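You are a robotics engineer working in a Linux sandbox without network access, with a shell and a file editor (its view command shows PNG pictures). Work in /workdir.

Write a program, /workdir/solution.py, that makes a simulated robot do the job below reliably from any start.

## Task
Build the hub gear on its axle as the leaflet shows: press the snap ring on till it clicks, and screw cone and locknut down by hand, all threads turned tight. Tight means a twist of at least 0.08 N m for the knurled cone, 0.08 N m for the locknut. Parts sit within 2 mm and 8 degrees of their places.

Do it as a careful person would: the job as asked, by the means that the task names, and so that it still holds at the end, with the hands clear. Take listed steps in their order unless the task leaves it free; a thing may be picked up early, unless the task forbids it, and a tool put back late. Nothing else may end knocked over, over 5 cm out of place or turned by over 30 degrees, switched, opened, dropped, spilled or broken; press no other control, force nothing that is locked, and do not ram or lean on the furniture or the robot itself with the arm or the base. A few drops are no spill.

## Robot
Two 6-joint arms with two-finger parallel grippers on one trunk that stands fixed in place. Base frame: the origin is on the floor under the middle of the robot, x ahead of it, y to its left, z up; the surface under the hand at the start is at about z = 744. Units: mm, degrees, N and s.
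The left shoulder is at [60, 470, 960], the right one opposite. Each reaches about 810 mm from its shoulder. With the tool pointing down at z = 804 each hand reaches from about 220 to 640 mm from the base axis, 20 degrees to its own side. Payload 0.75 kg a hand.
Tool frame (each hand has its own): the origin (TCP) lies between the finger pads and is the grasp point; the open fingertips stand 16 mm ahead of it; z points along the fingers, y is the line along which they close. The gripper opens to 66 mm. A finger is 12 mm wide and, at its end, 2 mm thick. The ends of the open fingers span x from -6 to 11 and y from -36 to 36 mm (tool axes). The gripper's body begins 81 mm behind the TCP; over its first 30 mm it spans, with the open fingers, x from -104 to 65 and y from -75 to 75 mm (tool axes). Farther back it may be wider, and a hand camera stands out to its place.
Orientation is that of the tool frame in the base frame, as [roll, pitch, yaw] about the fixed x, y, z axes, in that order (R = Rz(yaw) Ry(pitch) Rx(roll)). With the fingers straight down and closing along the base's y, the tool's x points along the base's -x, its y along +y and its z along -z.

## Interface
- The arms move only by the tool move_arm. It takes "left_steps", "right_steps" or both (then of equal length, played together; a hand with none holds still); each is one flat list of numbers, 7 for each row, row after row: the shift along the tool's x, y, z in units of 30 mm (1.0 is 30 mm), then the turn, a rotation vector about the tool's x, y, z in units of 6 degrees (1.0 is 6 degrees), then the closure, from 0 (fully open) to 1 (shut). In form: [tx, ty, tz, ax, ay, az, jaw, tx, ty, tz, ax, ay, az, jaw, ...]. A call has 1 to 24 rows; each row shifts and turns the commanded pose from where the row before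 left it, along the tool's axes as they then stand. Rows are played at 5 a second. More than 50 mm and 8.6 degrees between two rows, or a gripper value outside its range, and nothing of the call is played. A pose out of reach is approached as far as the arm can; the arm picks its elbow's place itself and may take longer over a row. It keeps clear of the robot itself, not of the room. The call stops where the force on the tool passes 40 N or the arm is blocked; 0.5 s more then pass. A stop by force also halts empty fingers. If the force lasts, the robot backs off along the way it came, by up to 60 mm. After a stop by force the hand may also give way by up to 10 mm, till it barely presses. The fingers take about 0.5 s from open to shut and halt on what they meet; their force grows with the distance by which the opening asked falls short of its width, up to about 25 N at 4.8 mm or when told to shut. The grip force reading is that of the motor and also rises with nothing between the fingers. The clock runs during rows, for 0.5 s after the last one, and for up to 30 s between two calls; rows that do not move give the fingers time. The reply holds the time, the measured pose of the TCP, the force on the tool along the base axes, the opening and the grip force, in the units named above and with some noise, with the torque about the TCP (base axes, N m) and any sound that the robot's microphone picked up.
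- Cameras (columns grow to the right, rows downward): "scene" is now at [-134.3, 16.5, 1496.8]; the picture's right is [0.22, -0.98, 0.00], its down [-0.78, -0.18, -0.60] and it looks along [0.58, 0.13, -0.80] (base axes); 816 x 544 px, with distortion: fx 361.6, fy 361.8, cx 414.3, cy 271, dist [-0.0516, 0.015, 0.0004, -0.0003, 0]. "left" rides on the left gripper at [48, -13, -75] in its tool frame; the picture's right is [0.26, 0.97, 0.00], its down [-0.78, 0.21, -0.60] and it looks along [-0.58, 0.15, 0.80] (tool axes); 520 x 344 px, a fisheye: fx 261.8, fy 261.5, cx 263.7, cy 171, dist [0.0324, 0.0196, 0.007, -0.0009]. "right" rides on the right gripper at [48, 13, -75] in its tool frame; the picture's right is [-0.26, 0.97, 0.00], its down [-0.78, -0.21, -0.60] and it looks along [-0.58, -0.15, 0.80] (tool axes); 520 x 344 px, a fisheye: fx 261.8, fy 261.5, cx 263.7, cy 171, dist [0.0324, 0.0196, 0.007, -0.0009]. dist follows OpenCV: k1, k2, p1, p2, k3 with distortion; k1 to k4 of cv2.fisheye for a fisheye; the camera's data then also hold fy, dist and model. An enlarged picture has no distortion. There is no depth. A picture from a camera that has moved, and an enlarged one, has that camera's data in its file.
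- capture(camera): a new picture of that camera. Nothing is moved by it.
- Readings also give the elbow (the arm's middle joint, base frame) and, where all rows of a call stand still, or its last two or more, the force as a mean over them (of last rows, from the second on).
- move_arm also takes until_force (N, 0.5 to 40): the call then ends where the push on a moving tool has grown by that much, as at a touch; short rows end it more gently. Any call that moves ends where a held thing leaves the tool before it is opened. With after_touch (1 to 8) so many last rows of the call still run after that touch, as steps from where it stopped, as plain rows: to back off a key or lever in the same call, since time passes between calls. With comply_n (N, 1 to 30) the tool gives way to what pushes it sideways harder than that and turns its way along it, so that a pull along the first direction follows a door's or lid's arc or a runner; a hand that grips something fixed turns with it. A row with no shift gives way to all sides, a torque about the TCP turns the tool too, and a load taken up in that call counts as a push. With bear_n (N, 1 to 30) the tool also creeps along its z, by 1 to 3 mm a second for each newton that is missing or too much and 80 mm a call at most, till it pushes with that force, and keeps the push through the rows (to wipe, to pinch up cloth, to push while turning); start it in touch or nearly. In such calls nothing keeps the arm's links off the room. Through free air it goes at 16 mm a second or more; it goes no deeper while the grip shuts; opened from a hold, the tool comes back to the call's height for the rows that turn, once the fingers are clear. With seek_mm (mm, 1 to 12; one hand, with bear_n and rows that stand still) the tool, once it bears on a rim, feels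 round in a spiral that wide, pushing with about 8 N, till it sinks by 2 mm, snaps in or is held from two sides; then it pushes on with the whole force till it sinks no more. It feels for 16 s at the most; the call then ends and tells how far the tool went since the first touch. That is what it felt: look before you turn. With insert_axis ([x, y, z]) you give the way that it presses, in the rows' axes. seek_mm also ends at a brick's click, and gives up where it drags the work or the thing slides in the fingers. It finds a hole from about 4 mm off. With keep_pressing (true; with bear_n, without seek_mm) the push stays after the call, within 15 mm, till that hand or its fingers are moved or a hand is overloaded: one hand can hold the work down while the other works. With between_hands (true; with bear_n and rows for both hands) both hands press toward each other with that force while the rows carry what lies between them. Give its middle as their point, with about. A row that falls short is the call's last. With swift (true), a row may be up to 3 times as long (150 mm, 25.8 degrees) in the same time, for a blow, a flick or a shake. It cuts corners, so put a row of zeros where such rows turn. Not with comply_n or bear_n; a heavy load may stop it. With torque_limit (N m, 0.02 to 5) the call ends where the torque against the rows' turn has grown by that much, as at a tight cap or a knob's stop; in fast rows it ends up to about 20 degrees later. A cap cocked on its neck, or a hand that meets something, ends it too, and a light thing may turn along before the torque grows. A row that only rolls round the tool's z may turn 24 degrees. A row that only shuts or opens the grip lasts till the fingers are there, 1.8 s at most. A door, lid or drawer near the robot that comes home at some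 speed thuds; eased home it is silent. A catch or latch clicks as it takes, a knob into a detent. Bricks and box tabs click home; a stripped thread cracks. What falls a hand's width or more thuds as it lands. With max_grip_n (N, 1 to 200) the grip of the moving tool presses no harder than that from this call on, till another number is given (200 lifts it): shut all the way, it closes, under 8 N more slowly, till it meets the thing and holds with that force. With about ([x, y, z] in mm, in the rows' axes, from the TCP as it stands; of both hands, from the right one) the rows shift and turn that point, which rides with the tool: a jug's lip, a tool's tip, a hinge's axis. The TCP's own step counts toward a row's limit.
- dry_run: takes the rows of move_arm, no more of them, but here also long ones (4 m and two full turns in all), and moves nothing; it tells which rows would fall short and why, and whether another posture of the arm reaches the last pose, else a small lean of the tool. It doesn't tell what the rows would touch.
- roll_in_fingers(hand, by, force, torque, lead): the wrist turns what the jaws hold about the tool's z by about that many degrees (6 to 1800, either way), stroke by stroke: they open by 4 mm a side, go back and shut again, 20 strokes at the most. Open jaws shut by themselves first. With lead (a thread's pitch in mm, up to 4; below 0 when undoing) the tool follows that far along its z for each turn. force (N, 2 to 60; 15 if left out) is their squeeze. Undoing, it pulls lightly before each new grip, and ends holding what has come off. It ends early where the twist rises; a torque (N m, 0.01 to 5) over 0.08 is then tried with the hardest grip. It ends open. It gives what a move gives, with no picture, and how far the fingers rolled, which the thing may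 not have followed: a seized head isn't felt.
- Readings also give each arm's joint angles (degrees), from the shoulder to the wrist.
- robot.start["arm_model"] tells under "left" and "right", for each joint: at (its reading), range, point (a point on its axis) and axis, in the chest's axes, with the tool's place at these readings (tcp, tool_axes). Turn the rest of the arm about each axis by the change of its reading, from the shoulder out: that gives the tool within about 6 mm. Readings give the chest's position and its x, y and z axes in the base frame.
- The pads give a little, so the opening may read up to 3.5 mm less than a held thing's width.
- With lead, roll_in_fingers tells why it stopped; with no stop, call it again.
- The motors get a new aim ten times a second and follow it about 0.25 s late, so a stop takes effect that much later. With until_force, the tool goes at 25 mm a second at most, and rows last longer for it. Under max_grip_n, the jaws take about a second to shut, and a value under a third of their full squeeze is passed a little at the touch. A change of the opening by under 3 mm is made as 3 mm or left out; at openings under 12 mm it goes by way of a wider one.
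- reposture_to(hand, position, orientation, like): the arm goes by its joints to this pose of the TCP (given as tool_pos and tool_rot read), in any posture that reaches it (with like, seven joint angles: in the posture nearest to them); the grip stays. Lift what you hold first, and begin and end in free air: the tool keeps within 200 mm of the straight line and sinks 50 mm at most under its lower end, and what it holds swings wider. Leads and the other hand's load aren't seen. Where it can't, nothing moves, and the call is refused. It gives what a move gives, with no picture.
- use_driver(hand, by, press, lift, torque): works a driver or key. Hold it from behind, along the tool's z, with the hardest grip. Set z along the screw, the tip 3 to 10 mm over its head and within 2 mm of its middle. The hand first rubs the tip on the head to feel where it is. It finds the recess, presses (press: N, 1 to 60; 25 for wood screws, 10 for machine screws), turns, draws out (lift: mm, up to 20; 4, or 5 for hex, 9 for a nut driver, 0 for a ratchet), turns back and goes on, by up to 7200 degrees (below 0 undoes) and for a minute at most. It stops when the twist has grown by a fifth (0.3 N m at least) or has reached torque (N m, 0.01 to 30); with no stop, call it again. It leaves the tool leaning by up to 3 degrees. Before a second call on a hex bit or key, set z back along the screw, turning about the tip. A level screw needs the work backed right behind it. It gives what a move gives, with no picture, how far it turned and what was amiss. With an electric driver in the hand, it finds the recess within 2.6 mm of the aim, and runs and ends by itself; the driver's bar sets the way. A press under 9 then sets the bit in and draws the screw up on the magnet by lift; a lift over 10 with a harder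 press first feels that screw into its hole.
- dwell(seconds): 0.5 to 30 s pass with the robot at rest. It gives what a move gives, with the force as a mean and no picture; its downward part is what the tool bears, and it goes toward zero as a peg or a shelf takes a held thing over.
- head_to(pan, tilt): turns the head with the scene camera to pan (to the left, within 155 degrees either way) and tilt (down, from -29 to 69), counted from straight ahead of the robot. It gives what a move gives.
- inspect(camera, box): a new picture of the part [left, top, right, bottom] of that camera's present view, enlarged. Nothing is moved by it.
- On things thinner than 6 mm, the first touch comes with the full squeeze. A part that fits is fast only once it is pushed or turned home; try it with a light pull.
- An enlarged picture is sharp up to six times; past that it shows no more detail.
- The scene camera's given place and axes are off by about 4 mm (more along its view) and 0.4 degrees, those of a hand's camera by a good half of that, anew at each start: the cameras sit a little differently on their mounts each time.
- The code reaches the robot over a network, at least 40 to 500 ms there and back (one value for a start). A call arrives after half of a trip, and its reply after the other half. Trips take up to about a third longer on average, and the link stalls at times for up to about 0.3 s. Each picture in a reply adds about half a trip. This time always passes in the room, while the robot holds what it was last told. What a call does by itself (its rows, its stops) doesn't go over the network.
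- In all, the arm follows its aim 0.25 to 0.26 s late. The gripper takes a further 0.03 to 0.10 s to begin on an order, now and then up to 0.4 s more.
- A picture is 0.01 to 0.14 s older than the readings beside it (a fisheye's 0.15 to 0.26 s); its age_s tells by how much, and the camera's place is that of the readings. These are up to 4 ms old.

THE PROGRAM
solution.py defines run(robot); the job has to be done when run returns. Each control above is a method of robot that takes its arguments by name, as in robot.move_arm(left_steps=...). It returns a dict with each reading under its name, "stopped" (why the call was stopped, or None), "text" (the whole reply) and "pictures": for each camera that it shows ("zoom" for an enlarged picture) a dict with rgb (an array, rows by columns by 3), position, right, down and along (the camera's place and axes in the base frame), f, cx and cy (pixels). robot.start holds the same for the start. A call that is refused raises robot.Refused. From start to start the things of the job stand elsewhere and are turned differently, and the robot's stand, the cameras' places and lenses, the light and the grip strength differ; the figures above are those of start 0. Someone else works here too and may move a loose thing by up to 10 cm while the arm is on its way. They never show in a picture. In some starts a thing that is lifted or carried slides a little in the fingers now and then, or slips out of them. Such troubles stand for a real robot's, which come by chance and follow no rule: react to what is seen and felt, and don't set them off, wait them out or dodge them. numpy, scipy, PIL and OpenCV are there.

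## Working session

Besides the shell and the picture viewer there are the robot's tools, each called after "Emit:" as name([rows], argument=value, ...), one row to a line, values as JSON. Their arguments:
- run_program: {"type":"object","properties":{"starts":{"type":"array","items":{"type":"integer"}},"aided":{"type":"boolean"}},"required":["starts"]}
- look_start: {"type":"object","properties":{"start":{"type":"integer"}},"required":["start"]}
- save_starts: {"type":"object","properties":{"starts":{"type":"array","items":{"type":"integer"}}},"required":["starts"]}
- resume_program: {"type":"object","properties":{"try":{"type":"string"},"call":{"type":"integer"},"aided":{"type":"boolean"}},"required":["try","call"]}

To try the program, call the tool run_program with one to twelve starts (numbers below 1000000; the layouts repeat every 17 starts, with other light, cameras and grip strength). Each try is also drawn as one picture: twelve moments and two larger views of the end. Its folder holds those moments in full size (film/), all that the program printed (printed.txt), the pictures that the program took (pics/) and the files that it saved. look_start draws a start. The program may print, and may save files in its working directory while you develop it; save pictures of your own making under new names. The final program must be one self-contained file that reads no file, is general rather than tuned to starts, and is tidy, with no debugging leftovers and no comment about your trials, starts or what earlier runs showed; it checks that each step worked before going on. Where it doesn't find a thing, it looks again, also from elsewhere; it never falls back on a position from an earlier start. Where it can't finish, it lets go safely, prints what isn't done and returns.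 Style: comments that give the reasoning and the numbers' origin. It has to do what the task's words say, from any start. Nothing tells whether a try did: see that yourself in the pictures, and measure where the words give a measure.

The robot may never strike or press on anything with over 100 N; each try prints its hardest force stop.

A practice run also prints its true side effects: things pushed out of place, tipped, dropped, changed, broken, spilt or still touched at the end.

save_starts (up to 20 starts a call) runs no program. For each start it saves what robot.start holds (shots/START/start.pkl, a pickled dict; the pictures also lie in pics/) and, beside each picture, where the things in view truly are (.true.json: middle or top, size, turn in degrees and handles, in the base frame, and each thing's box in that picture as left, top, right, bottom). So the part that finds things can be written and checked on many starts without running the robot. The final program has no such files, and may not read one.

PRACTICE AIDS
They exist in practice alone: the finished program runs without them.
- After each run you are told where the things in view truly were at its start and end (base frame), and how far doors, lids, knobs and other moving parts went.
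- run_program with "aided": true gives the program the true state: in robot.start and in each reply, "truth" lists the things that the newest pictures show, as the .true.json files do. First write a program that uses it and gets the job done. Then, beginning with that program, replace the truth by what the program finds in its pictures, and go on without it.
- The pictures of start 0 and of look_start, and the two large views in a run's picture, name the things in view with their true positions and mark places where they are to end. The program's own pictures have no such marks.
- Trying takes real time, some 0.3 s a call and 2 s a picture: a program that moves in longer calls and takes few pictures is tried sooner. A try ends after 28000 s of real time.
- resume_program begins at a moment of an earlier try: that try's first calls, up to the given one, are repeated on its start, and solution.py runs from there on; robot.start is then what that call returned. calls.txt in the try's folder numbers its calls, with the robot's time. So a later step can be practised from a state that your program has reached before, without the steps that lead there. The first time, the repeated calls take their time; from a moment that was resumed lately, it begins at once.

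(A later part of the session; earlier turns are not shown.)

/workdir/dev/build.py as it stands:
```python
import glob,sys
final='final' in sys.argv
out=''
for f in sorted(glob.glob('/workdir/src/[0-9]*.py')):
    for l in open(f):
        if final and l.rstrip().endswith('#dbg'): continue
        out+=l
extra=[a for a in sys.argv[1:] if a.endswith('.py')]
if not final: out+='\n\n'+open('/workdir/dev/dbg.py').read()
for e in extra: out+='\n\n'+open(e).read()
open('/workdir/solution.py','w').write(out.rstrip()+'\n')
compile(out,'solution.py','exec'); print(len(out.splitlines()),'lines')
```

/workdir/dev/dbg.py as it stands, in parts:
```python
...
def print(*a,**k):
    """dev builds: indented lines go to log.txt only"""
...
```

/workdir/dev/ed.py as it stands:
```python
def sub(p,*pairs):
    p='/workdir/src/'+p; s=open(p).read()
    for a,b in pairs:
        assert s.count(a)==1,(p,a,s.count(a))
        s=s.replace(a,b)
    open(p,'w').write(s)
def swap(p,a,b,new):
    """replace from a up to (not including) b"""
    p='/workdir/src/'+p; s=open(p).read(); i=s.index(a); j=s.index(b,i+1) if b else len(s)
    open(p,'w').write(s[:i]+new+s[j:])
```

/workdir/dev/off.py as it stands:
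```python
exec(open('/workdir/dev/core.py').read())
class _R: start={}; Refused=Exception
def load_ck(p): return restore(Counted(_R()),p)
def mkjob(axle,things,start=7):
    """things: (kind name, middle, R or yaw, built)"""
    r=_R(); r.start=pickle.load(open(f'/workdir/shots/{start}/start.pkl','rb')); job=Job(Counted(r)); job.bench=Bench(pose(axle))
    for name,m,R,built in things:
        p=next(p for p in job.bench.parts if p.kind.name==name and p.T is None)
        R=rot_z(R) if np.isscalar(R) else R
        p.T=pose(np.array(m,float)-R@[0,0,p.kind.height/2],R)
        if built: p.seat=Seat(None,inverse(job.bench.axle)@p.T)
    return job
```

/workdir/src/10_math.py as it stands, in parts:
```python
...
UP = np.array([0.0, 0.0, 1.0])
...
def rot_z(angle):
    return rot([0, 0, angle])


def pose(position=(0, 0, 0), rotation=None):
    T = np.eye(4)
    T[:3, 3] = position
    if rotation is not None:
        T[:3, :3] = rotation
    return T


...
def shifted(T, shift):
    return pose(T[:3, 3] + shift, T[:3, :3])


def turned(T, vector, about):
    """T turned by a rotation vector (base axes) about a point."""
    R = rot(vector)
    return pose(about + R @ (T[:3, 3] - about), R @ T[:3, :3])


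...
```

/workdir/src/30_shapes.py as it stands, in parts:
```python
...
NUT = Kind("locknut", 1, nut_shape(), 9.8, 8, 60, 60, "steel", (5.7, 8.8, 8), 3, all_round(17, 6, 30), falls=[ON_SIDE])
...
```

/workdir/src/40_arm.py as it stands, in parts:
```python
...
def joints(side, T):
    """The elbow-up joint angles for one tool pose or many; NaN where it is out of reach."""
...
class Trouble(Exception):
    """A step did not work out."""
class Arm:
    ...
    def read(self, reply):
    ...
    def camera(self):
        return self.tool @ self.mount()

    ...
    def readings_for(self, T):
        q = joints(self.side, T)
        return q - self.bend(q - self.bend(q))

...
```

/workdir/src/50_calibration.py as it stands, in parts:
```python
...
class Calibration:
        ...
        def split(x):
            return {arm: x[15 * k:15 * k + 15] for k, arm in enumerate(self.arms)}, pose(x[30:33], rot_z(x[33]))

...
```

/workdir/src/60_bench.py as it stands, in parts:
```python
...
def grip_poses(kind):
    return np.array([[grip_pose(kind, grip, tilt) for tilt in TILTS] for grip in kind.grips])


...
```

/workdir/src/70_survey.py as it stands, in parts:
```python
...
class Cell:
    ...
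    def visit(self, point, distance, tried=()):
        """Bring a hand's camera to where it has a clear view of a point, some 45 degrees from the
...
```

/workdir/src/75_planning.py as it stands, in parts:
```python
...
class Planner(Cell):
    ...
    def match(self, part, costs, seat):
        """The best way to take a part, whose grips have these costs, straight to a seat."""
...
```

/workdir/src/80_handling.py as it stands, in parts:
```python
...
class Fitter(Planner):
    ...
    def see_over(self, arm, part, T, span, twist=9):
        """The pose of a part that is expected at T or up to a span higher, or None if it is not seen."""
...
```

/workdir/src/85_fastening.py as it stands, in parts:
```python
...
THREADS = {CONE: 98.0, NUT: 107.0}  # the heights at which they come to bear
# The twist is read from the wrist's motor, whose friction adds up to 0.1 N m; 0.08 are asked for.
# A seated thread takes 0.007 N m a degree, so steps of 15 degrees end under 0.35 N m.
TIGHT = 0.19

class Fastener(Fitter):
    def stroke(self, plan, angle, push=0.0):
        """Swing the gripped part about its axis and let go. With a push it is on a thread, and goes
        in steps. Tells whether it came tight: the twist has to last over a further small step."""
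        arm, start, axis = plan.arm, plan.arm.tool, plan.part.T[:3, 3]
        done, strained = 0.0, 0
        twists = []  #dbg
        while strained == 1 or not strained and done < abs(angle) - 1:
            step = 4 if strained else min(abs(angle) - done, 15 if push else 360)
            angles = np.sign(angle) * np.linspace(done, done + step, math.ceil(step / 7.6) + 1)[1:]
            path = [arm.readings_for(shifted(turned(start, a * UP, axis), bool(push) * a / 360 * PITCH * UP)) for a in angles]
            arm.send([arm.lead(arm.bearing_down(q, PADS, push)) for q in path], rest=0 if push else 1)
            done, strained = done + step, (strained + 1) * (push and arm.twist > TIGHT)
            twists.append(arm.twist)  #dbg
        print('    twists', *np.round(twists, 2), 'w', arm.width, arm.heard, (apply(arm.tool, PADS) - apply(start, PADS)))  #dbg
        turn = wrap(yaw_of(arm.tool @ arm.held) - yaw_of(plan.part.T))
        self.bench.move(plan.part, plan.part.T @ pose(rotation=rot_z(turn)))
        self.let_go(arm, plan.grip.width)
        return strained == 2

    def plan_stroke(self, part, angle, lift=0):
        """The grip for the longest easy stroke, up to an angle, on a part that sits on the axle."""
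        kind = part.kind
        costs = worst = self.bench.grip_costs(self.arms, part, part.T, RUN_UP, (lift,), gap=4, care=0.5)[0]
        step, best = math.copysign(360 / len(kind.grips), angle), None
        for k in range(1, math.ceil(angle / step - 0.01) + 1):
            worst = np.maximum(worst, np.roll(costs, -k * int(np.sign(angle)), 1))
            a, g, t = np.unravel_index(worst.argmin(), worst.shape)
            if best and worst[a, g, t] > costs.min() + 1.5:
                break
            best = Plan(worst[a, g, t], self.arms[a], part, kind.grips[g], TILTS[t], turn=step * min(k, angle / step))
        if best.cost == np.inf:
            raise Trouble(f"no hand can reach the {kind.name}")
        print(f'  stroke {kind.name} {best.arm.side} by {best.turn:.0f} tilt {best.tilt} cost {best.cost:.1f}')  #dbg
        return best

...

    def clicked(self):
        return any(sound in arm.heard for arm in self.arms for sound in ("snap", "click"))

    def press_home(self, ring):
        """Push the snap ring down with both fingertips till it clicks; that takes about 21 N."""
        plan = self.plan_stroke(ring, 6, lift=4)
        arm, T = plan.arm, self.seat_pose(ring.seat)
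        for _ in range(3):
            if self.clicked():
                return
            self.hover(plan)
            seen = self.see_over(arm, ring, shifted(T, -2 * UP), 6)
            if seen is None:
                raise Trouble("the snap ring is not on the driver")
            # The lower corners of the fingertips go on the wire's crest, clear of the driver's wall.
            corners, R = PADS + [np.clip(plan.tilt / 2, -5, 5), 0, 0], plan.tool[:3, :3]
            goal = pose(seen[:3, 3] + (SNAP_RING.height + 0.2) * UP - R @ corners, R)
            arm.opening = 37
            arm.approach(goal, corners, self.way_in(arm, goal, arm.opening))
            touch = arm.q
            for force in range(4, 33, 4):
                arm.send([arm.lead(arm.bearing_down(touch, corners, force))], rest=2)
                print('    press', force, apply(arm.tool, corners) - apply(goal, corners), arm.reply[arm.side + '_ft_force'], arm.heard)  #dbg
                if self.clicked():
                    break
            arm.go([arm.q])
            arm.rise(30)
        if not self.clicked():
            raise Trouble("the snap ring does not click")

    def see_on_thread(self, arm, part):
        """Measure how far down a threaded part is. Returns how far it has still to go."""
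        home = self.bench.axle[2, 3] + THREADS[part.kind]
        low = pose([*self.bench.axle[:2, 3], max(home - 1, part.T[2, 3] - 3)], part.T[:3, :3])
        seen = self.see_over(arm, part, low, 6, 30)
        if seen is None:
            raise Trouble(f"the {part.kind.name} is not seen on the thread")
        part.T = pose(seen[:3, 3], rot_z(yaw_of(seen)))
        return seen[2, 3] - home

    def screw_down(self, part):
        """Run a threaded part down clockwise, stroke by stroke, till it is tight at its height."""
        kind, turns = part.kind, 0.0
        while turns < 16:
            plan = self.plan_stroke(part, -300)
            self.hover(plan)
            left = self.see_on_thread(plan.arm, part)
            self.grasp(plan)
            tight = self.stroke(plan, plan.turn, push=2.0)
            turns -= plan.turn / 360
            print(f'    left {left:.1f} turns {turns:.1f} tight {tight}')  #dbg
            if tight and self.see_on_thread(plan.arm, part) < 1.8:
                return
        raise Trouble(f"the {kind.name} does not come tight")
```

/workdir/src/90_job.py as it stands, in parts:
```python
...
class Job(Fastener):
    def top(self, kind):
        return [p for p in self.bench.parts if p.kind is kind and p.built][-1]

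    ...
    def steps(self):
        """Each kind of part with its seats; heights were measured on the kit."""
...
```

```bash
cd /workdir; for s in 37 42 43 44 45 47 48 49 50 51 52; do echo "== $s"; grep -E "twists|left .* turns|check locknut" runs/052_start$s/log.txt | tail -5 | cut -c1-200; done
```

```text
== 37
    left 2.1 turns 4.8 tight False
    check locknut score 0.93 [ 0.41 -0.48  2.11  0.24 -0.19 -0.14]
    twists 0.07 0.6 0.57 w 16.3  [ 0.08 -0.15  0.15]
    left 1.3 turns 5.7 tight True
    check locknut score 0.82 [ 0.35 -0.31  2.26  0.09 -0.25  4.24]
== 42
    left 0.9 turns 6.5 tight False
    check locknut score 0.90 [-0.25  0.01  0.99 -0.35 -0.12 -0.88]
    twists 0.05 0.06 0.09 0.08 0.08 0.2 0.22 w 16.2  [-0.25 -0.2  -0.23]
    left -0.0 turns 7.2 tight True
    check locknut score 0.87 [-0.42  0.17  1.02 -0.23  0.24  0.74]
== 43
    left 0.9 turns 6.3 tight False
    check locknut score 0.85 [ 0.03 -0.13  1.26 -0.31 -0.22  0.54]
    twists 0.05 0.07 0.07 0.08 0.07 0.07 0.03 0.07 0.04 0.08 0.18 0.43 0.36 w 17.7  [ 0.75 -0.26 -0.42]
    left 0.3 turns 7.0 tight True
    check locknut score 0.86 [-0.47  0.35  1.27  0.31 -0.02 14.21]
== 44
    left 1.7 turns 6.2 tight False
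    check locknut score 0.87 [ 0.06 -0.39  1.85 -0.38 -0.07  0.48]
    twists 0.08 0.09 0.03 0.06 0.11 0.06 0.07 0.01 0.06 0.06 0.08 0.04 0.07 0.09 0.18 0.46 0.44 w 17.9  [ 0.26  0.07 -0.65]
    left 0.9 turns 6.8 tight True
    check locknut score 0.91 [-0.01  0.51  1.51  0.47 -0.35 16.  ]
== 45
    left 1.2 turns 6.3 tight False
    check locknut score 0.82 [ 0.19 -0.06  1.54 -0.19 -0.56 -0.31]
    twists 0.05 0.06 0.09 0.06 0.08 0.07 0.05 0.02 0.06 0.15 0.17 0.37 0.4 w 17.3  [-0.27 -0.04 -0.52]
    left 0.5 turns 7.0 tight True
    check locknut score 0.84 [-0.51  0.3   1.36  0.4   0.11 12.42]
== 47
    left 0.8 turns 6.0 tight False
    check locknut score 0.86 [ 0.2  -0.36  0.98 -0.05 -0.39  0.44]
    twists 0.45 0.41 w 17.4  [-0.23  0.1  -0.14]
    left -0.0 turns 6.7 tight True
    check locknut score 0.86 [-0.01 -0.36  1.04 -0.36 -0.04 13.42]
== 48
    left 0.4 turns 7.8 tight False
    check locknut score 0.91 [-0.03 -0.12  0.93 -0.17 -0.06 -0.53]
    twists 0.21 0.52 w 16.5  [-0.53  0.02  0.03]
    left -0.1 turns 8.5 tight True
    check locknut score 0.87 [ 0.07  0.09  0.86 -0.35  0.04  3.51]
== 49
    left 1.0 turns 6.0 tight False
    check locknut score 0.83 [ 0.34 -0.06  1.24 -0.2  -0.47 -0.04]
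    twists 0.39 0.38 w 17.8  [ 0.   -0.14 -0.04]
    left 0.2 turns 6.7 tight True
    check locknut score 0.86 [ 0.21 -0.19  1.17 -0.47 -0.03 14.57]
== 50
    left 0.4 turns 6.2 tight False
    check locknut score 0.86 [-0.17 -0.76  0.71 -0.23  0.06  0.65]
    twists 0.05 0.13 0.19 0.46 w 16.5  [ 0.24 -0.14  0.32]
    left -0.3 turns 6.8 tight True
    check locknut score 0.84 [-0.37 -0.59  0.84  0.29 -0.17  3.59]
== 51
    left 1.1 turns 5.3 tight False
    check locknut score 0.91 [-0.29 -0.05  1.19  0.15 -0.36 -0.02]
    twists 0.07 0.1 0.03 0.05 0.02 0.04 0.05 0.07 0.08 0.03 0.08 0.06 0.06 0.06 0.13 0.2 0.19 w 16.2  [ 0.12 -0.06 -0.69]
    left 0.2 turns 6.0 tight True
    check locknut score 0.84 [-0.34 -0.01  0.75 -0.03 -0.27  0.15]
== 52
    left 1.1 turns 6.0 tight False
    check locknut score 0.85 [-0.13 -0.27  1.05 -0.21 -0.32 -0.29]
    twists 0.23 0.37 w 16.1  [-0.2   0.31 -0.05]
    left 0.0 turns 6.7 tight True
    check locknut score 0.86 [-0.46 -0.44  1.1  -0.19  0.    1.9 ]
```

```bash
cd /workdir; n=$(grep -n "choose locknut" runs/052_start37/log.txt | head -1 | cut -d: -f1); tail -n +$n runs/052_start37/log.txt | cut -c1-220; ls runs/052_start37/ck | tail -4; ls runs/052_start37/dbg | tail -3; tail -30 runs/052_start37/calls.txt | tr '\n' ';'
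```

```text
  choose locknut direct 3.5 pick 1.1 seat 2.0 lean 0
    loose locknut score 0.77 lean 1 [ 0.46 -0.87 -1.29] [ 456.74 -233.37  743.8 ]
  pick locknut right cost 3.7 b 90 tilt -10 turn 240 lift 0.0 slope 0
    approach [1.2 1.2 1. ] [0.8 0.3 0. ] [0.1 0.6 0.2] [0.1 0.4 0.8] elbow 93 [0.22 0.14 1.  ]
    shut: miss [-0.1   0.37  0.82] 
    shut: width 16.3 of 17
    held locknut score 0.75 w 16.3 [ 0.59  0.32 -0.02 -0.68 -0.15 -0.28]
    held locknut score 0.74 w 16.3 [ 0.02 -0.02 -0.05  0.14  0.12  0.14]
    stand 0.80 n 83 [ 0.17 -0.7   0.12 -0.08  0.07  0.12]
    approach [-2.9  0.2 -1.9] [-2.6  0.9 -3. ] [-0.7 -0.1 -1. ] [ 1.3 -0.1  2.2] elbow 55 [-0.08  0.14  1.  ]
    sink 4:0.0 -0:3.5 -1:4.4 [3.34 1.78]
    attempt 0: above 3.0 lift 0.0 mouth 3
    held locknut score 0.74 w 16.3 [-0.03  0.02 -0.01 -0.04 -0.13 -0.04]
    stand 0.83 n 103 [ 0.03 -0.51  0.25 -0.15  0.08  0.04]
    approach [-1.  -0.6  2.6] [-0.1  0.3  0.2] [0.6 0.5 0.7] [-0.2 -0.2 -0.4] elbow 57 [-0.08  0.14  1.  ]
    sink 2:0.0 -2:2.2 [0.34 0.07]
    attempt 1: above -0.3 lift 0.0 mouth 3
    held locknut score 0.79 w 16.3 [ 0.11 -0.02  0.1   0.14  0.32  0.02]
    check locknut score 0.86 [ 0.21 -0.05  1.99  0.62 -0.02 -0.25]
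== checkpoint 20_1620 call 1620
  stroke locknut right by -180 tilt 2 cost 2.8
    check locknut score 0.76 [ 0.06 -0.65  2.65  0.19 -0.2   0.45]
    redo [-3.3  0.4 -2.6] [-0.6  1.2 -1.2] [1.4 0.  0.3]
    approach [-0.2  2.2  1.3] [ 0.  -0.   1.4] [-0.3  0.3  0.3] [-0.6 -0.1 -1.3] elbow 36 [-0.13  0.14  1.  ]
    shut: miss [-0.45 -0.41 -1.33] 
    shut: width 16.3 of 17
    twists 0.07 0.05 0.06 0.09 0.08 0.09 0.03 0.07 0.08 0.09 0.11 0.1 w 16.3  [-0.34  0.26 -0.35]
    left 5.9 turns 0.5 tight False
  stroke locknut right by -180 tilt 2 cost 2.8
    check locknut score 0.78 [-0.08 -0.63  2.38 -0.16  0.   -0.22]
    redo [1.6 1.6 2.6] [-1.2  1.5 -4.2] [-2.  -0.1  0.4]
    approach [-1.2  0.4 -1.5] [-1.7  1.1 -0.6] [-0.8  0.5 -0.4] [-0.   0.4  1.5] elbow 33 [-0.13  0.14  1.  ]
    shut: miss [-0.26  0.35  1.49] 
    shut: width 16.3 of 17
    twists 0.07 0.12 0.05 0.09 0.05 0.08 0.08 0.07 0.1 0.09 0.07 0.07 w 16.3  [ 0.41 -0.49 -0.6 ]
    left 5.3 turns 1.0 tight False
  stroke locknut right by -180 tilt 2 cost 2.8
    check locknut score 0.79 [-0.14 -0.55  2.7  -0.05 -0.06  0.55]
    approach [-1.3  0.2 -2.2] [-1.1  1.2  0.4] [-0.4 -0.3  1. ] [1.3 0.1 3.5] elbow 34 [-0.13  0.14  1.  ]
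    shut: miss [1.   0.81 3.51] 
    approach [-1.2  0.5 -3.3] [-1.5  1.3  1.7] [-0.4  0.3  2.2] [1.4 0.5 2.1] elbow 34 [-0.13  0.14  1.  ]
    shut: miss [0.83 1.2  2.09] 
    approach [-2.1  0.6  0.3] [-2.4 -0.6 -0.2] [ 0.5  0.2 -0. ] [2.3 0.8 2.9] elbow 32 [-0.13  0.14  1.  ]
    shut: miss [1.44 1.98 2.91] 
    redo [ 0.7  0.1 -1.3] [-0.6  1.2 -1.9] [-1.4  0.9  2.2]
    approach [0.1 1.8 5. ] [0.9 0.8 1.7] [-0.1 -0.2 -0.2] [0.3 0.4 0.6] elbow 36 [-0.13  0.14  1.  ]
    shut: miss [0.05 0.51 0.59] 
    shut: width 16.3 of 17
    twists 0.09 0.1 0.09 0.04 0.09 0.07 0.09 0.06 0.09 0.06 0.1 0.06 w 16.3  [ 0.25 -0.61 -0.32]
    left 5.0 turns 1.5 tight False
  stroke locknut right by -180 tilt 2 cost 2.8
    check locknut score 0.82 [ 0.05 -0.42  2.45 -0.03  0.04  0.02]
    approach [-0.3  1.3  0.4] [1.8 0.9 5. ] [-0.8  0.4 -4.8] [-2.2  0.7 -1.3] elbow 36 [-0.13  0.14  1.  ]
    shut: miss [-2.18 -0.65 -1.27] 
    redo [-0.8  0.5  1.7] [-2.3  1.2 -1.3] [-1.3  1.  -1.5]
    redo [0.3 0.9 5.2] [-0.7  0.   0.2] [-1.8 -0.  -2.8]
    approach [-0.  -1.4  1.6] [ 1.1 -0.4  4. ] [0.8 0.1 1.5] [-0.2  1.1 -0.6] elbow 37 [-0.13  0.14  1.  ]
    shut: miss [-0.8   0.84 -0.58] 
    shut: width 16.0 of 17
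    twists 0.09 0.07 0.09 0.07 0.09 0.1 0.07 0.07 0.09 0.06 0.08 0.08 w 16.0  [ 1.37 -1.78 -0.72]
    left 4.4 turns 2.0 tight False
  stroke locknut right by -240 tilt 2 cost 3.4
    check locknut score 0.82 [ 0.24 -0.65  2.67  0.01 -0.53  0.17]
    approach [0.7 1.1 2.3] [-0.5  1.9 -2.1] [-0.8 -0.2  2.2] [-0.5  0.5  0.5] elbow 32 [-0.14  0.14  1.  ]
    shut: miss [-0.73  0.11  0.52] 
    shut: width 16.3 of 17
    twists 0.05 0.06 0.1 0.05 0.08 0.08 0.06 0.09 0.06 0.08 0.07 0.06 0.11 0.06 0.07 0.09 w 16.3  [ 0.04  0.09 -0.18]
    left 4.1 turns 2.7 tight False
  stroke locknut right by -240 tilt 2 cost 3.5
    check locknut score 0.82 [ 0.39 -0.46  2.29  0.03 -0.56 -0.22]
    redo [0.7 2.1 0.6] [-0.2  0.8 -0.9] [-1.4 -0.4  3.3]
    approach [-0.5  1.8  2.5] [ 0.4 -0.9  4.4] [ 0.6 -0.4  2.2] [-0.8  0.3 -2. ] elbow 34 [-0.14  0.14  1.  ]
    shut: miss [-0.8  -0.25 -2.02] 
    shut: width 16.3 of 17
    twists 0.08 0.08 0.08 0.1 0.07 0.07 0.08 0.05 0.06 0.06 0.06 0.08 0.07 0.06 0.08 0.09 w 16.3  [ 0.98 -0.56 -0.45]
    left 3.4 turns 3.3 tight False
  stroke locknut right by -240 tilt 2 cost 3.4
    check locknut score 0.83 [ 0.16 -0.53  1.93  0.08 -0.3   0.2 ]
    redo [-1.9  0.2  0.8] [0.4 1.2 0.2] [2.2 0.  4. ]
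    approach [0.6 0.9 3.5] [ 1.1 -0.1  2.7] [0.4 0.6 0.2] [-0.2  0.4  1.1] elbow 34 [-0.13  0.14  1.  ]
    shut: miss [-0.39  0.27  1.09] 
    shut: width 16.3 of 17
    twists 0.07 0.05 0.07 0.09 0.11 0.07 0.07 0.07 0.1 0.07 0.07 0.12 0.04 0.11 0.08 0.09 w 16.3  [ 0.58 -0.39 -0.68]
    left 2.3 turns 4.0 tight False
  stroke locknut right by -300 tilt 2 cost 3.3
    check locknut score 0.84 [ 0.41 -0.73  2.84  0.04 -0.36 -0.05]
    approach [ 0.7 -0.3  1.5] [-0.6  0.7 -0. ] [-0.4  0.6  4.5] [ 1.  -0.7  2.3] elbow 33 [-0.13  0.14  1.  ]
    shut: miss [1.23 0.06 2.32] 
    approach [-1.7  0.5  1.1] [-1.4  1.1  0.7] [-0.3  0.   1.1] [1.7 0.5 0.9] elbow 30 [-0.13  0.14  1.  ]
    shut: miss [1.09 1.36 0.92] 
    shut: width 16.0 of 17
    twists 0.07 0.03 0.05 0.09 0.05 0.06 0.09 0.07 0.08 0.05 0.07 0.07 0.06 0.07 0.08 0.05 0.1 0.06 0.05 0.07 w 16.0  [-1.03  1.58 -0.57]
    left 2.1 turns 4.8 tight False
  stroke locknut right by -300 tilt 2 cost 3.5
    check locknut score 0.93 [ 0.41 -0.48  2.11  0.24 -0.19 -0.14]
    redo [2.2 0.9 2.3] [ -1.8   0.3 -10.1] [-1.7  0.9 -0.1]
    approach [ 1.6 -0.9  5.4] [ 0.7 -0.1 -0. ] [0.  0.7 0.5] [-0.2  1.   2.3] elbow 34 [-0.13  0.14  1.  ]
    shut: miss [-0.7   0.69  2.27] 
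    redo [0.8 2.5 5.5] [1.2 0.1 2.3] [-1.4  1.1 -6. ]
    approach [ 0.8  1.3 -1.8] [-1.2  0.9 -2.6] [-1.1  0.   3.2] [-0.5  0.7  0.1] elbow 32 [-0.13  0.14  1.  ]
    shut: miss [-0.78  0.26  0.1 ] 
    shut: width 16.3 of 17
    twists 0.07 0.6 0.57 w 16.3  [ 0.08 -0.15  0.15]
    left 1.3 turns 5.7 tight True
    check locknut score 0.82 [ 0.35 -0.31  2.26  0.09 -0.25  4.24]
Done: the hub is built, the snap ring has clicked, and cone and locknut are tight.
    miss [ 1.31 -0.58 -7.29  0.03  0.27  4.56]
18_1251.pkl
19_1309.pkl
20_1620.pkl
t_310.pkl
239_check-locknut.jpg
240_check-locknut.jpg
241_check-locknut.jpg
1909 2380.2 s move_arm;1910 2380.9 s move_arm;1911 2382.9 s move_arm;1912 2383.8 s move_arm;1913 2384.9 s move_arm;1914 2385.8 s move_arm;1915 2386.6 s move_arm;1916 2387.8 s move_arm;1917 2388.7 s move_arm;1918 2389.5 s move_arm;1919 2390.3 s move_arm;1920 2391.1 s move_arm;1921 2392.1 s move_arm;1922 2393.1 s move_arm;1923 2394.2 s move_arm;1924 2395.0 s move_arm;1925 2395.8 s move_arm;1926 2396.7 s move_arm;1927 2398.5 s move_arm;1928 2399.3 s move_arm;1929 2399.3 s inspect;1930 2400.9 s move_arm;1931 2402.9 s move_arm;1932 2403.7 s reposture_to;1933 2404.6 s move_arm;1934 2406.6 s move_arm;1935 2407.5 s reposture_to;1936 2408.3 s reposture_to;1937 2413.8 s move_arm;1938 2415.2 s move_arm;
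```

```bash
cd /workdir; head -2 runs/052_start37/log.txt | cut -c1-120; for d in runs/049_start* runs/052_start*; do echo "== $d $(grep -c '  miss' $d/log.txt)"; grep -B1 -A1 "tight True" $d/log.txt | grep -v '^--' | awk '/twists/{n=0; for(i=1;i<=NF;i++) if($i=="w") n=i; printf "  ["; for(i=(n>6?n-5:2);i<n;i++) printf "%s ",$i; printf "] w %s",$(n+1)} /left/{printf " left %s turns %s",$2,$4} /check/{print " ", $2, $(NF-3), $NF}'; done
```

```text
left [-0.87  0.89 -0.7   3.61 -0.88  1.5  -0.15 -0.16 -0.23 -0.14  0.67  1.96 -0.01 -0.03  0.03] [ 541.13 -126.08  746. 
right [ 0.34 -0.15  0.76 -1.97 -0.74  5.65 -0.01 -0.32  0.02 -2.31 -2.53 -2.82  0.12 -0.14 -0.1 ] [ 533.74 -133.04  745.
== runs/049_start31 6
  [0.25 0.14 0.25 0.25 ] w 22.4 left -0.5 turns 5.8  knurled -0.37 ]
  [0.07 0.09 0.12 0.19 0.2 ] w 16.0 left 0.5 turns 4.7  locknut -0.27 ]
== runs/049_start33 3
  [0.19 0.28 0.3 ] w 22.4 left -0.2 turns 5.8  knurled 0.22 ]
  [0.07 0.15 0.19 0.46 0.44 ] w 17.7 left 0.4 turns 7.5  locknut 0.77 15.08]
== runs/049_start35 2
  [0.05 0.13 0.13 0.2 0.2 ] w 22.7 left 0.5 turns 5.0  knurled -0.08 ]
  [0.07 0.06 0.11 0.2 0.21 ] w 16.2 left 0.4 turns 7.0  locknut 1.32 0.32]
== runs/049_start36 2
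  [0.2 0.25 ] w 22.4 left -0.3 turns 5.8  knurled -0.25 ]
  [0.06 0.09 0.17 0.49 0.41 ] w 17.3 left 0.5 turns 7.0  locknut 1.24 13.21]
== runs/049_start37 10
== runs/049_start38 1
  [0.07 0.07 0.13 0.19 0.2 ] w 22.4 left 0.7 turns 5.0  knurled 0.28 ]
  [0.07 0.11 0.17 0.23 0.31 ] w 16.2 left 0.3 turns 6.0  locknut 0.68 0.53]
== runs/049_start39 3
  [0.1 0.08 0.08 0.2 0.2 ] w 22.9 left 0.5 turns 5.0  knurled -0.5 ]
  [0.08 0.11 0.14 0.26 0.45 ] w 16.2 left 0.6 turns 6.8  locknut 0.75 1.85]
== runs/049_start40 2
  [0.1 0.08 0.11 0.2 0.2 ] w 22.6 left 0.4 turns 5.0  knurled -0.2 ]
  [0.46 0.37 ] w 17.4 left 0.2 turns 6.7  locknut 0.97 12.24]
== runs/049_start41 9
  [0.13 0.19 0.17 0.21 0.29 ] w 22.4 left -0.5 turns 5.1  knurled 0.09 ]
  [0.07 0.19 0.31 0.26 ] w 18.2 left -0.4 turns 1.3  locknut 1.06 19.84]
== runs/049_start42 1
== runs/052_start37 3
  [0.21 0.25 ] w 22.7 left -0.1 turns 5.8  knurled 0.39 ]
  [0.07 0.6 0.57 ] w 16.3 left 1.3 turns 5.7  locknut 2.26 4.24]
== runs/052_start42 7
  [0.17 0.21 0.17 0.28 0.21 ] w 22.7 left -0.7 turns 5.8  knurled -0.09 ]
  [0.06 0.11 0.19 0.19 0.26 ] w 16.2 left 4.3 turns 1.5  locknut 3.15 -19.86]
  [0.18 0.19 0.12 0.19 0.21 ] w 16.5 left 3.7 turns 3.2  locknut 2.72 -1.45]
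  [0.09 0.08 0.08 0.2 0.22 ] w 16.2 left -0.0 turns 7.2  locknut 1.02 0.74]
== runs/052_start43 2
  [0.08 -0.01 0.14 0.22 0.23 ] w 22.5 left 0.3 turns 5.0  knurled -0.38 ]
  [0.04 0.08 0.18 0.43 0.36 ] w 17.7 left 0.3 turns 7.0  locknut 1.27 14.21]
== runs/052_start44 2
  [0.07 0.08 0.06 0.21 0.22 ] w 22.7 left 0.7 turns 5.0  knurled 0.54 ]
  [0.07 0.09 0.18 0.46 0.44 ] w 17.9 left 0.9 turns 6.8  locknut 0.47 ]
== runs/052_start45 2
  [0.11 0.11 0.06 0.19 0.21 ] w 22.4 left 0.7 turns 5.0  knurled -0.44 ]
  [0.06 0.15 0.17 0.37 0.4 ] w 17.3 left 0.5 turns 7.0  locknut 1.36 12.42]
== runs/052_start46 20
  [0.22 0.22 ] w 22.4 left -0.6 turns 5.8  knurled 0.12 ]
== runs/052_start47 1
  [0.08 0.09 0.12 0.2 0.23 ] w 22.6 left 0.7 turns 5.0  knurled 0.14 ]
  [0.45 0.41 ] w 17.4 left -0.0 turns 6.7  locknut 1.04 13.42]
== runs/052_start48 3
  [0.31 0.37 ] w 22.8 left -0.5 turns 5.8  knurled -0.3 ]
  [0.21 0.52 ] w 16.5 left -0.1 turns 8.5  locknut 0.86 3.51]
== runs/052_start49 1
  [0.21 0.2 ] w 22.8 left -0.1 turns 5.8  knurled 0.24 ]
  [0.39 0.38 ] w 17.8 left 0.2 turns 6.7  locknut 1.17 14.57]
== runs/052_start50 3
  [0.05 0.03 0.11 0.24 0.2 ] w 22.6 left 0.3 turns 5.0  knurled 0.21 ]
  [0.05 0.13 0.19 0.46 ] w 16.5 left -0.3 turns 6.8  locknut 0.84 3.59]
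== runs/052_start51 2
  [0.28 0.23 ] w 22.3 left -0.5 turns 5.8  knurled -0.17 ]
  [0.06 0.06 0.13 0.2 0.19 ] w 16.2 left 0.2 turns 6.0  locknut 0.75 0.15]
== runs/052_start52 2
  [0.2 0.32 ] w 22.4 left 0.5 turns 5.8  knurled -0.2 ]
  [0.23 0.37 ] w 16.1 left 0.0 turns 6.7  locknut -0.19 ]
```

```bash
cd /workdir; python3 - <<'E'
exec(open('/workdir/dev/ed.py').read())
sub('85_fastening.py',
("""# The twist is read from the wrist's motor, whose friction adds up to 0.1 N m; 0.08 are asked for.
# A seated thread takes 0.007 N m a degree, so steps of 15 degrees end under 0.35 N m.
""","""# The twist is read from the wrist's motor, whose friction adds up to 0.1 N m; 0.08 are asked for.
"""),
("""        in steps. Tells whether it came tight: the twist has to last over a further small step.\"\"\"""",
"""        in steps. Tells whether it came tight: the twist has to last over three further small steps,
        which add 0.1 N m, or to be twice as high.\"\"\""""),
("while strained == 1 or not strained","while 0 < strained < 4 or not strained"),
("step = 4 if strained","step = 5 if strained"),
("(strained + 1) * (push and arm.twist > TIGHT)","(strained + 1 + (arm.twist > 2 * TIGHT)) * (push and arm.twist > TIGHT)"),
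("return strained == 2","return strained >= 4"),
("""        step, best = math.copysign(360 / len(kind.grips), angle), None
""","""        rolls = np.array([joints(arm.side, part.T @ grip_poses(kind))[..., 5] for arm in self.arms])
        step, best = math.copysign(360 / len(kind.grips), angle), None
"""),
("""            a, g, t = np.unravel_index(worst.argmin(), worst.shape)
            if best""","""            # The wrist stays well off its stop at half a turn, which would feel like a tight thread.
            worst = np.where(np.abs(rolls - k * step) < 152, worst, np.inf)
            a, g, t = np.unravel_index(worst.argmin(), worst.shape)
            if best"""),
("""    def clicked(self):""","""    def see_on_axle(self, arm, part, low, twist=9):
        \"\"\"Measure a part that is expected up to 6 mm over a pose. If it is not seen from another
        side either, it has come off and must be searched for.\"\"\"
        seen = self.see_over(arm, part, low, 6, twist)
        if seen is None:
            other = self.visit(low[:3, 3], 140, [arm.camera[:3, 3]]) or arm
            if self.see_over(other, part, low, 6, twist) is None:
                part.T = part.seat = None
            raise Trouble(f"the {part.kind.name} is not seen on the axle")
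        return seen

    def clicked(self):"""),
("""            seen = self.see_over(arm, ring, shifted(T, -2 * UP), 6)
            if seen is None:
                raise Trouble("the snap ring is not on the driver")
""","""            seen = self.see_on_axle(arm, ring, shifted(T, -2 * UP))
"""),
("""        seen = self.see_over(arm, part, low, 6, 30)
        if seen is None:
            raise Trouble(f"the {part.kind.name} is not seen on the thread")
""","""        seen = self.see_on_axle(arm, part, low, 30)
"""),
("""stroke by stroke, till it is tight at its height.\"\"\"
        kind, turns = part.kind, 0.0
""","""stroke by stroke, till it is tight at its height. That
        is measured to about 0.5 mm; if it seems higher, the part has to be tight for a second grip too.\"\"\"
        kind, turns, tight = part.kind, 0.0, False
"""),
("""            tight = self.stroke(plan, plan.turn, push=2.0)
""","""            before, tight = tight, self.stroke(plan, plan.turn, push=2.0)
"""),
("self.see_on_thread(plan.arm, part) < 1.8:","self.see_on_thread(plan.arm, part) < (1.8 if before else 0.7):"),
("""            left = self.see_on_thread(plan.arm, part)
            self.grasp""","""            self.see_on_thread(plan.arm, part)
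            left = part.T[2, 3] - self.bench.axle[2, 3] - THREADS[kind]  #dbg
            self.grasp"""),
)
E
cat > /tmp/q1.py <<'E'
exec(open('/workdir/dev/off.py').read())
for p in ('052_start46/ck/20_1081','052_start37/ck/20_1620'):
  job=load_ck(f'/workdir/runs/{p}.pkl')
  nut=job.top(NUT)
  for y in range(0,60,12):
    nut.T=pose(nut.T[:3,3],rot_z(y))
    plan=job.plan_stroke(nut,-300)
    arm=plan.arm
    print(np.array([arm.readings_for(turned(plan.tool,a*UP,nut.T[:3,3]))[5] for a in np.linspace(0,plan.turn,5)]))
E
python3 /tmp/q1.py; grep -h "^    miss" runs/052_start*/log.txt | awk '{print}' | head -60
```

```text
  stroke locknut right by -240 tilt 2 cost 1.9
[-108.36  -48.29   12.5    73.14  132.95]
  stroke locknut right by -240 tilt 2 cost 1.9
[-120.27  -60.37    0.32   61.07  121.05]
  stroke locknut right by -240 tilt 2 cost 1.9
[-132.16  -72.42  -11.86   48.97  109.12]
  stroke locknut right by -300 tilt 8 cost 2.3
[-145.29  -73.23    6.69   85.93  157.71]
  stroke locknut right by -300 tilt -4 cost 2.1
[-154.46  -77.95   -5.28   67.04  142.37]
  stroke locknut right by -240 tilt 2 cost 3.2
[-120.57  -60.61   -0.21   60.12  120.01]
  stroke locknut right by -240 tilt 2 cost 3.2
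[-132.52  -72.64  -12.31   48.09  108.06]
  stroke locknut right by -180 tilt 2 cost 2.8
[-84.65 -39.51   5.84  51.1   96.1 ]
  stroke locknut right by -180 tilt 2 cost 2.7
[-96.64 -51.57  -6.26  39.06  84.13]
  stroke locknut right by -180 tilt 2 cost 2.8
[-108.61  -63.62  -18.36   26.99   72.13]
    miss [ 1.31 -0.58 -7.29  0.03  0.27  4.56]
    miss [ 2.27  1.93 15.    1.12 -1.42 -0.02]
    miss [ 1.85  1.74 12.04  1.11 -1.27  0.  ]
    miss [ 4.67 -5.96 10.96  8.63  8.62  2.98]
    miss [ 15.5  -18.01  -8.52  -0.12   0.88  -3.72]
    miss [ 10.85 -16.03  -7.35  -0.6    0.59  -2.17]
    miss [ 11.52 -16.61  -3.48  -0.14   0.65  -2.62]
    miss [  9.39 -16.53  -4.25  -0.64   0.42  -1.71]
    miss [  9.56 -10.41  -0.21   0.88   0.21  49.7 ]
    miss [-3.32 -6.41 11.64 -1.09 -1.07 49.47]
    miss [-7.   -9.71  0.97  0.07 -0.6  50.36]
    miss [ 1.21 -6.64 -8.71 -0.38  0.84 48.26]
    miss [ 1.68 -4.01 13.55  0.06 -0.59 -0.13]
```

```bash
cd /workdir; grep -n -B2 -A1 "^    miss" runs/052_start*/log.txt | cut -c1-190 | sed 's/runs.052_//; s/.log.txt//' | head -70
```

```text
start37-691-    check locknut score 0.82 [ 0.35 -0.31  2.26  0.09 -0.25  4.24]
start37-692-Done: the hub is built, the snap ring has clicked, and cone and locknut are tight.
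start37:693:    miss [ 1.31 -0.58 -7.29  0.03  0.27  4.56]
--
start42-247-Trouble: the right arm was stopped: stopped in row 4 (right hand): the held thing left the tool; the commanded pose is now the measured one.
start42-248-== checkpoint t_588 call 588
start42:249:    miss [ 2.27  1.93 15.    1.12 -1.42 -0.02]
start42-250-   lost ['ball ring']
--
start42-452-Trouble: the right arm was stopped: stopped in row 6 (right hand): the held thing left the tool; the commanded pose is now the measured one.
start42-453-== checkpoint t_1155 call 1155
start42:454:    miss [ 1.85  1.74 12.04  1.11 -1.27  0.  ]
start42-455-   lost []
--
start42-471-    check locknut score 0.82 [  0.2    0.57   3.15  -0.    -0.55 -19.86]
start42-472-  stroke locknut right by -300 tilt -16 cost 2.4
start42:473:    miss [ 4.67 -5.96 10.96  8.63  8.62  2.98]
start42-474-    check locknut score 0.81 [ 0.04  0.    3.12 -0.52 -0.26 -0.18]
--
start42-487-    check locknut score 0.86 [ 0.16  0.02  2.72 -0.58 -0.48 -1.45]
start42-488-  stroke locknut right by -240 tilt 2 cost 1.6
start42:489:    miss [ 15.5  -18.01  -8.52  -0.12   0.88  -3.72]
start42-490-    check locknut score 0.88 [-0.4  -0.14  3.   -0.19 -0.15  0.52]
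--
start43-425-    left 4.8 turns 1.7 tight False
start43-426-  stroke locknut right by -240 tilt 2 cost 1.8
start43:427:    miss [ 10.85 -16.03  -7.35  -0.6    0.59  -2.17]
start43-428-    check locknut score 0.89 [ 0.05  0.38  2.86 -0.06  0.02 -0.28]
--
start44-402-    left 6.4 turns 0.8 tight False
start44-403-  stroke locknut right by -240 tilt 2 cost 1.6
start44:404:    miss [ 11.52 -16.61  -3.48  -0.14   0.65  -2.62]
start44-405-    check locknut score 0.86 [ 0.06 -0.17  2.61 -0.04  0.   -0.91]
--
start45-453-    left 5.2 turns 1.7 tight False
start45-454-  stroke locknut right by -240 tilt 2 cost 2.3
start45:455:    miss [  9.39 -16.53  -4.25  -0.64   0.42  -1.71]
start45-456-    check locknut score 0.88 [ 0.08 -0.4   2.92 -0.05  0.3   0.71]
--
start46-412-    left 5.9 turns 0.8 tight False
start46-413-  stroke locknut right by -240 tilt 2 cost 1.8
start46:414:    miss [  9.56 -10.41  -0.21   0.88   0.21  49.7 ]
start46-415-    check locknut score 0.27 [ 2.42  0.74  3.32  0.39 -0.2  30.72]
--
start48-483-    left 6.0 turns 0.8 tight False
start48-484-  stroke locknut left by -240 tilt 2 cost 1.8
start48:485:    miss [-3.32 -6.41 11.64 -1.09 -1.07 49.47]
start48-486-    check locknut score 0.88 [-0.02 -0.13  2.26 -0.37  0.03 16.61]
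--
start48-500-    left 4.4 turns 2.3 tight False
start48-501-  stroke locknut left by -240 tilt 2 cost 1.9
start48:502:    miss [-7.   -9.71  0.97  0.07 -0.6  50.36]
start48-503-    check locknut score 0.90 [  0.16  -0.1    3.43  -0.08  -0.55 -18.7 ]
--
start50-491-    left 1.9 turns 4.8 tight False
start50-492-  stroke locknut right by -240 tilt 2 cost 2.3
start50:493:    miss [ 1.21 -6.64 -8.71 -0.38  0.84 48.26]
start50-494-    check locknut score 0.76 [  0.38  -0.71   2.37  -0.13  -0.53 -12.26]
--
start51-262-    held ball cage score 0.78 w 29.5 [-0.01 -0.09  0.07  0.19  0.05  0.06]
start51-263-    check ball cage score 0.83 [-2.35  1.8   2.39  3.59  3.62 -0.16]
start51:264:    miss [ 1.68 -4.01 13.55  0.06 -0.59 -0.13]
start51-265-    check ball cage score 0.84 [-1.84  1.69  3.16  3.67  4.03 -0.09]
```

```bash
cd /workdir; sed -n 250,285p runs/052_start51/log.txt | cut -c1-190; grep -c "NOT SEATED" runs/052_start*/log.txt; grep -n -B14 -A10 "Trouble" runs/052_start37/log.txt | cut -c1-190; python3 dev/build.py
```

```text
    shut: miss [-0.14 -0.74  2.92] grounded
    approach [1.  0.  3.6] [-0.  -0.5  1.5] [-0.2  0.2  0.2] [ 0.9 -0.4  4.3] elbow 122 [ 0.22 -0.14  1.  ]
    shut: miss [ 0.09 -0.97  2.83] grounded
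    approach [ 0.6 -0.4  6.4] [ 0.  -0.3  3.5] [0.8 0.5 0.9] [0.5 0.3 4.3] elbow 121 [ 0.22 -0.14  1.  ]
    shut: miss [ 0.52 -0.29  2.79] grounded
    shut: width 29.5 of 30.7
    held ball cage score 0.81 w 29.5 [-0.12 -0.07  0.16  0.04  0.87  0.12]
    held ball cage score 0.78 w 29.5 [ 0.12  0.17 -0.05 -0.23  0.05 -0.03]
    built ball ring score 0.78 [ -0.15  -0.37  -0.89   0.06   0.22 -11.7 ]
    approach [ 1.9  0.4 10.3] [ 0.6 -0.1  6. ] [ 0.8 -0.   2.7] [-0.1 -0.2  1. ] elbow 75 [0.02 0.07 1.  ]
    sink 2:0.0 -0:-1.1 [-0.21  0.29]
    attempt 0: above -1.4 lift 3.0 mouth 5
    held ball cage score 0.78 w 29.5 [-0.01 -0.09  0.07  0.19  0.05  0.06]
    check ball cage score 0.83 [-2.35  1.8   2.39  3.59  3.62 -0.16]
    miss [ 1.68 -4.01 13.55  0.06 -0.59 -0.13]
    check ball cage score 0.84 [-1.84  1.69  3.16  3.67  4.03 -0.09]
== checkpoint 14_664 call 664
  choose sprocket driver direct 2.3 pick 0.9 seat 0.8 lean 0
    loose sprocket driver score 0.77 lean 0 [ 0.08 -0.34 -1.03] [370.42 -23.66 745.05]
  pick sprocket driver left cost 2.3 b 258 tilt 8 turn 120 lift 0.0 slope 0
    approach [-0.4  0.1 -2.7] [-0.2 -0.3  0. ] [-0.3  0.9 -0.5] [ 0.3  0.2 -0.4] elbow 58 [ 0.11 -0.14  1.  ]
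    shut: miss [ 0.29 -0.16 -0.39] 
    shut: width 33.5 of 34.4
    held sprocket driver score 0.83 w 33.5 [ 0.07  0.02  0.14 -0.04 -0.14 -0.04]
    held sprocket driver score 0.81 w 33.5 [ 0.01  0.01  0.01 -0.03 -0.02  0.02]
    stand 0.88 n 112 [-0.18 -0.08  0.49 -0.07 -0.07 -0.08]
    approach [-1.   1.6 -3.4] [-1.  -0.  -1.1] [0.7 0.5 0.1] [-0.3  0.8  0.6] elbow 77 [-0.06  0.14  1.  ]
    sink 40:0.0 35:0.2 31:0.2 27:-0.0 22:0.3 18:-0.1 13:-0.0 9:0.2 4:2.3 2:4.4 [ 0.57 -0.4 ]
    attempt 0: above 6.7 lift 0.0 mouth 40
    held sprocket driver score 0.81 w 33.5 [-0.    0.01 -0.02  0.01 -0.04  0.01]
    stand 0.90 n 113 [-0.38 -0.16  0.34 -0.05 -0.09 -0.12]
    approach [ 0.2  1.3 -2.4] [-0.3  0.3 -0.9] [0.1 0.3 0.4] [-0.4  0.6  0.6] elbow 77 [-0.06  0.14  1.  ]
    sink 40:0.0 35:-0.2 31:0.6 27:0.2 22:-0.2 18:0.3 14:-0.0 9:0.1 5:-0.1 0:-0.9 -2:1.3 [ 0.33 -0.11]
    attempt 1: above -1.2 lift 0.0 mouth 40
    held sprocket driver score 0.82 w 33.5 [ 0.02  0.02 -0.03 -0.06  0.01  0.02]
    check sprocket driver score 0.74 [ 0.05  0.17  0.58 -0.36 -0.37  0.16]
runs/052_start37/log.txt:3
runs/052_start42/log.txt:0
runs/052_start43/log.txt:0
runs/052_start44/log.txt:0
runs/052_start45/log.txt:0
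runs/052_start46/log.txt:0
runs/052_start47/log.txt:0
runs/052_start48/log.txt:0
runs/052_start49/log.txt:0
runs/052_start50/log.txt:0
runs/052_start51/log.txt:0
runs/052_start52/log.txt:0
99-    redo [ 0.4 -0.1 -0.6] [-0.9  0.7 -3.1] [-0.7  1.3  2.3]
100-    redo [-0.9  1.6 -1.3] [-1.7  0.  -0.7] [-2.3  0.8 -1.6]
101-    approach [ 1.   0.7 -0.4] [ 1.1  0.1 -0.2] [-1.3  0.2 -4. ] [-2.5 -0.3  0. ] elbow 34 [-0.02  0.14  1.  ]
102-    sink 3:0.0 -0:2.4 -2:4.4 [-1.   -0.53]
103-    attempt 3: above 2.0 lift 3.0 mouth 7
104-    held planet pin score 0.55 w 4.8 [ 0.04  0.02 -0.07  0.01  0.13  0.01]
105-    built planet carrier score 0.83 [  0.06  -0.11  -0.48   0.09   0.54 116.34]
106-    approach [-1.5  1.  -1.6] [-2.8  0.9 -2.2] [-1.   0.1 -1. ] [-0.8  0.8  0.4] elbow 29 [-0.02  0.14  1.  ]
107-    sink 3:0.0 -0:2.5 -3:4.3 -4:6.1 [2.02 1.38]
108-    attempt 4: above 1.6 lift 3.0 mouth 7
109-    held planet pin score 0.69 w 4.8 [ 0.23  0.03 -0.27 -0.05  0.22  0.01]
110-    check planet pin score 0.14 [-1.93 -0.96  2.37  0.1  -3.9   0.17]
111-    check planet pin score 0.26 [-0.07  0.59 -4.52 -1.24  1.34 -0.02]
112-NOT SEATED planet pin
113:Trouble: the planet pin is not seen in its place.
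114-== checkpoint t_310 call 310
115-   lost ['planet pin']
116-   examine [ 533.74 -133.04  802.77] [('planet pin', 270, 0.77, 90, array([ 525., -112.,  794.]))]
117-   missing []
118-  choose planet pin direct inf pick 3.5 seat 9.4 lean 90
119-    loose planet pin score 1.26 lean 90 [0.2 0.2 0. ] [ 521.08 -102.4   793.77]
120-  pick planet pin right cost 5.0 b 276 tilt 104 turn 354 lift 1.0 slope 0
121-    redo [-1.1  0.9 -2.4] [-0.6  0.4  1.2] [0.9 0.9 1.2]
122-    redo [-1.3 -1.2 -0.6] [-2.8 -0.3 -3.8] [-1.3  0.5 -1.5]
123-    approach [-4.7 -0.8 -5.6] [-1.9 -0.  -1.3] [-0.8  0.6  0. ] [0.6 1.4 0.2] elbow 42 [0.02 0.14 1.  ]
2483 lines
```

```bash
cd /workdir; cat > dev/g3.py <<'E'
import re,glob,sys,numpy as np,collections
D=collections.defaultdict(list)
for n in sys.argv[1:]:
  for f in sorted(glob.glob(f'/workdir/runs/{n}_start*/log.txt')):
    L=open(f).read().split('\n')
    for i,l in enumerate(L):
        m=re.match(r'    check (.*) score ([\d.]+) \[(.*)\]',l)
        if m and L[i-1].startswith('    held'):
            v=np.array(m[3].split(),float)
            D[m[1]].append((np.hypot(*v[:2]),v[2]-2,np.hypot(*v[3:5]),float(m[2]),f.split('/')[-2]))
for k,v in D.items():
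    a=np.array([x[:4] for x in v])
    print(f'{k:20s} n {len(v):3d} xy {np.median(a[:,0]):.1f} {np.sort(a[:,0])[-3:].round(1)} dz {np.median(a[:,1]):.1f} {np.sort(a[:,1])[[0,1,-3,-2,-1]].round(1)} lean {np.median(a[:,2]):.1f} {np.sort(a[:,2])[-4:].round(1)} score {np.sort(a[:,3])[:3]}')
E
python3 dev/g3.py 049 052
```

```text
ball cage            n  43 xy 0.3 [0.8 1.1 3. ] dz -0.5 [-1.4 -1.4  0.3  0.4  0.4] lean 0.6 [1.3 1.5 1.6 5.1] score [0.8  0.81 0.82]
planet carrier       n  22 xy 0.3 [0.4 0.4 0.6] dz -1.0 [-1.6 -1.4 -0.7 -0.5 -0.4] lean 0.4 [0.5 0.5 0.6 0.7] score [0.74 0.8  0.81]
planet pin           n  67 xy 0.4 [0.8 0.8 2.2] dz 0.3 [-1.  -0.2  0.9  1.2  1.4] lean 0.4 [1.2 1.4 1.4 3.9] score [0.14 0.53 0.67]
planet gear          n  66 xy 0.6 [1.1 1.2 1.2] dz -0.2 [-0.9 -0.9  0.7  0.7  1.1] lean 0.3 [0.7 0.7 0.7 0.8] score [0.64 0.71 0.72]
gear ring            n  22 xy 1.1 [1.5 1.5 1.6] dz -1.0 [-1.6 -1.4 -0.6 -0.5 -0.4] lean 0.2 [0.3 0.3 0.4 0.5] score [0.67 0.73 0.73]
pawl                 n  43 xy 0.6 [1.7 2.1 2.5] dz 0.6 [-0.1  0.2  1.3  3.2  5.4] lean 0.4 [1.  1.4 2.6 2.9] score [0.68 0.73 0.75]
bronze clutch        n  28 xy 0.4 [0.6 0.6 0.8] dz -1.1 [-1.7 -1.6  3.3  3.4  3.4] lean 0.3 [3.4 3.6 3.9 4.1] score [0.64 0.65 0.66]
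ball ring            n  21 xy 0.7 [1.2 1.2 2.3] dz -0.7 [-1.9 -1.4  0.2  0.4  0.6] lean 0.4 [0.7 0.8 0.8 0.9] score [0.69 0.7  0.72]
sprocket driver      n  21 xy 0.3 [0.6 0.6 1. ] dz -1.1 [-1.8 -1.8 -0.5 -0.5 -0.5] lean 0.5 [0.5 0.5 0.6 0.8] score [0.7  0.73 0.74]
dust ring            n  21 xy 0.4 [0.8 0.9 1. ] dz -0.4 [-0.9 -0.7 -0.1 -0.   0. ] lean 0.2 [0.4 0.5 0.6 1.4] score [0.81 0.84 0.85]
three-lug sprocket   n  20 xy 0.5 [0.6 0.8 0.8] dz -0.5 [-1.1 -1.1 -0.1  0.2  0.4] lean 0.2 [0.3 0.3 0.3 0.3] score [0.74 0.76 0.83]
snap ring            n  20 xy 0.6 [0.8 1.1 1.2] dz 0.6 [-0.1  0.   1.3  1.3  1.5] lean 1.2 [1.7 2.2 2.7 2.8] score [0.85 0.85 0.86]
knurled cone         n  20 xy 0.3 [0.5 0.6 0.7] dz -1.6 [-1.8 -1.8 -1.2 -1.2 -1.2] lean 0.3 [0.5 0.8 1.2 1.3] score [0.73 0.73 0.74]
locknut              n  20 xy 0.2 [0.4 0.4 0.5] dz -0.3 [-0.9 -0.6 -0.   0.1  0.6] lean 0.2 [0.4 0.4 0.6 0.8] score [0.77 0.79 0.81]
```

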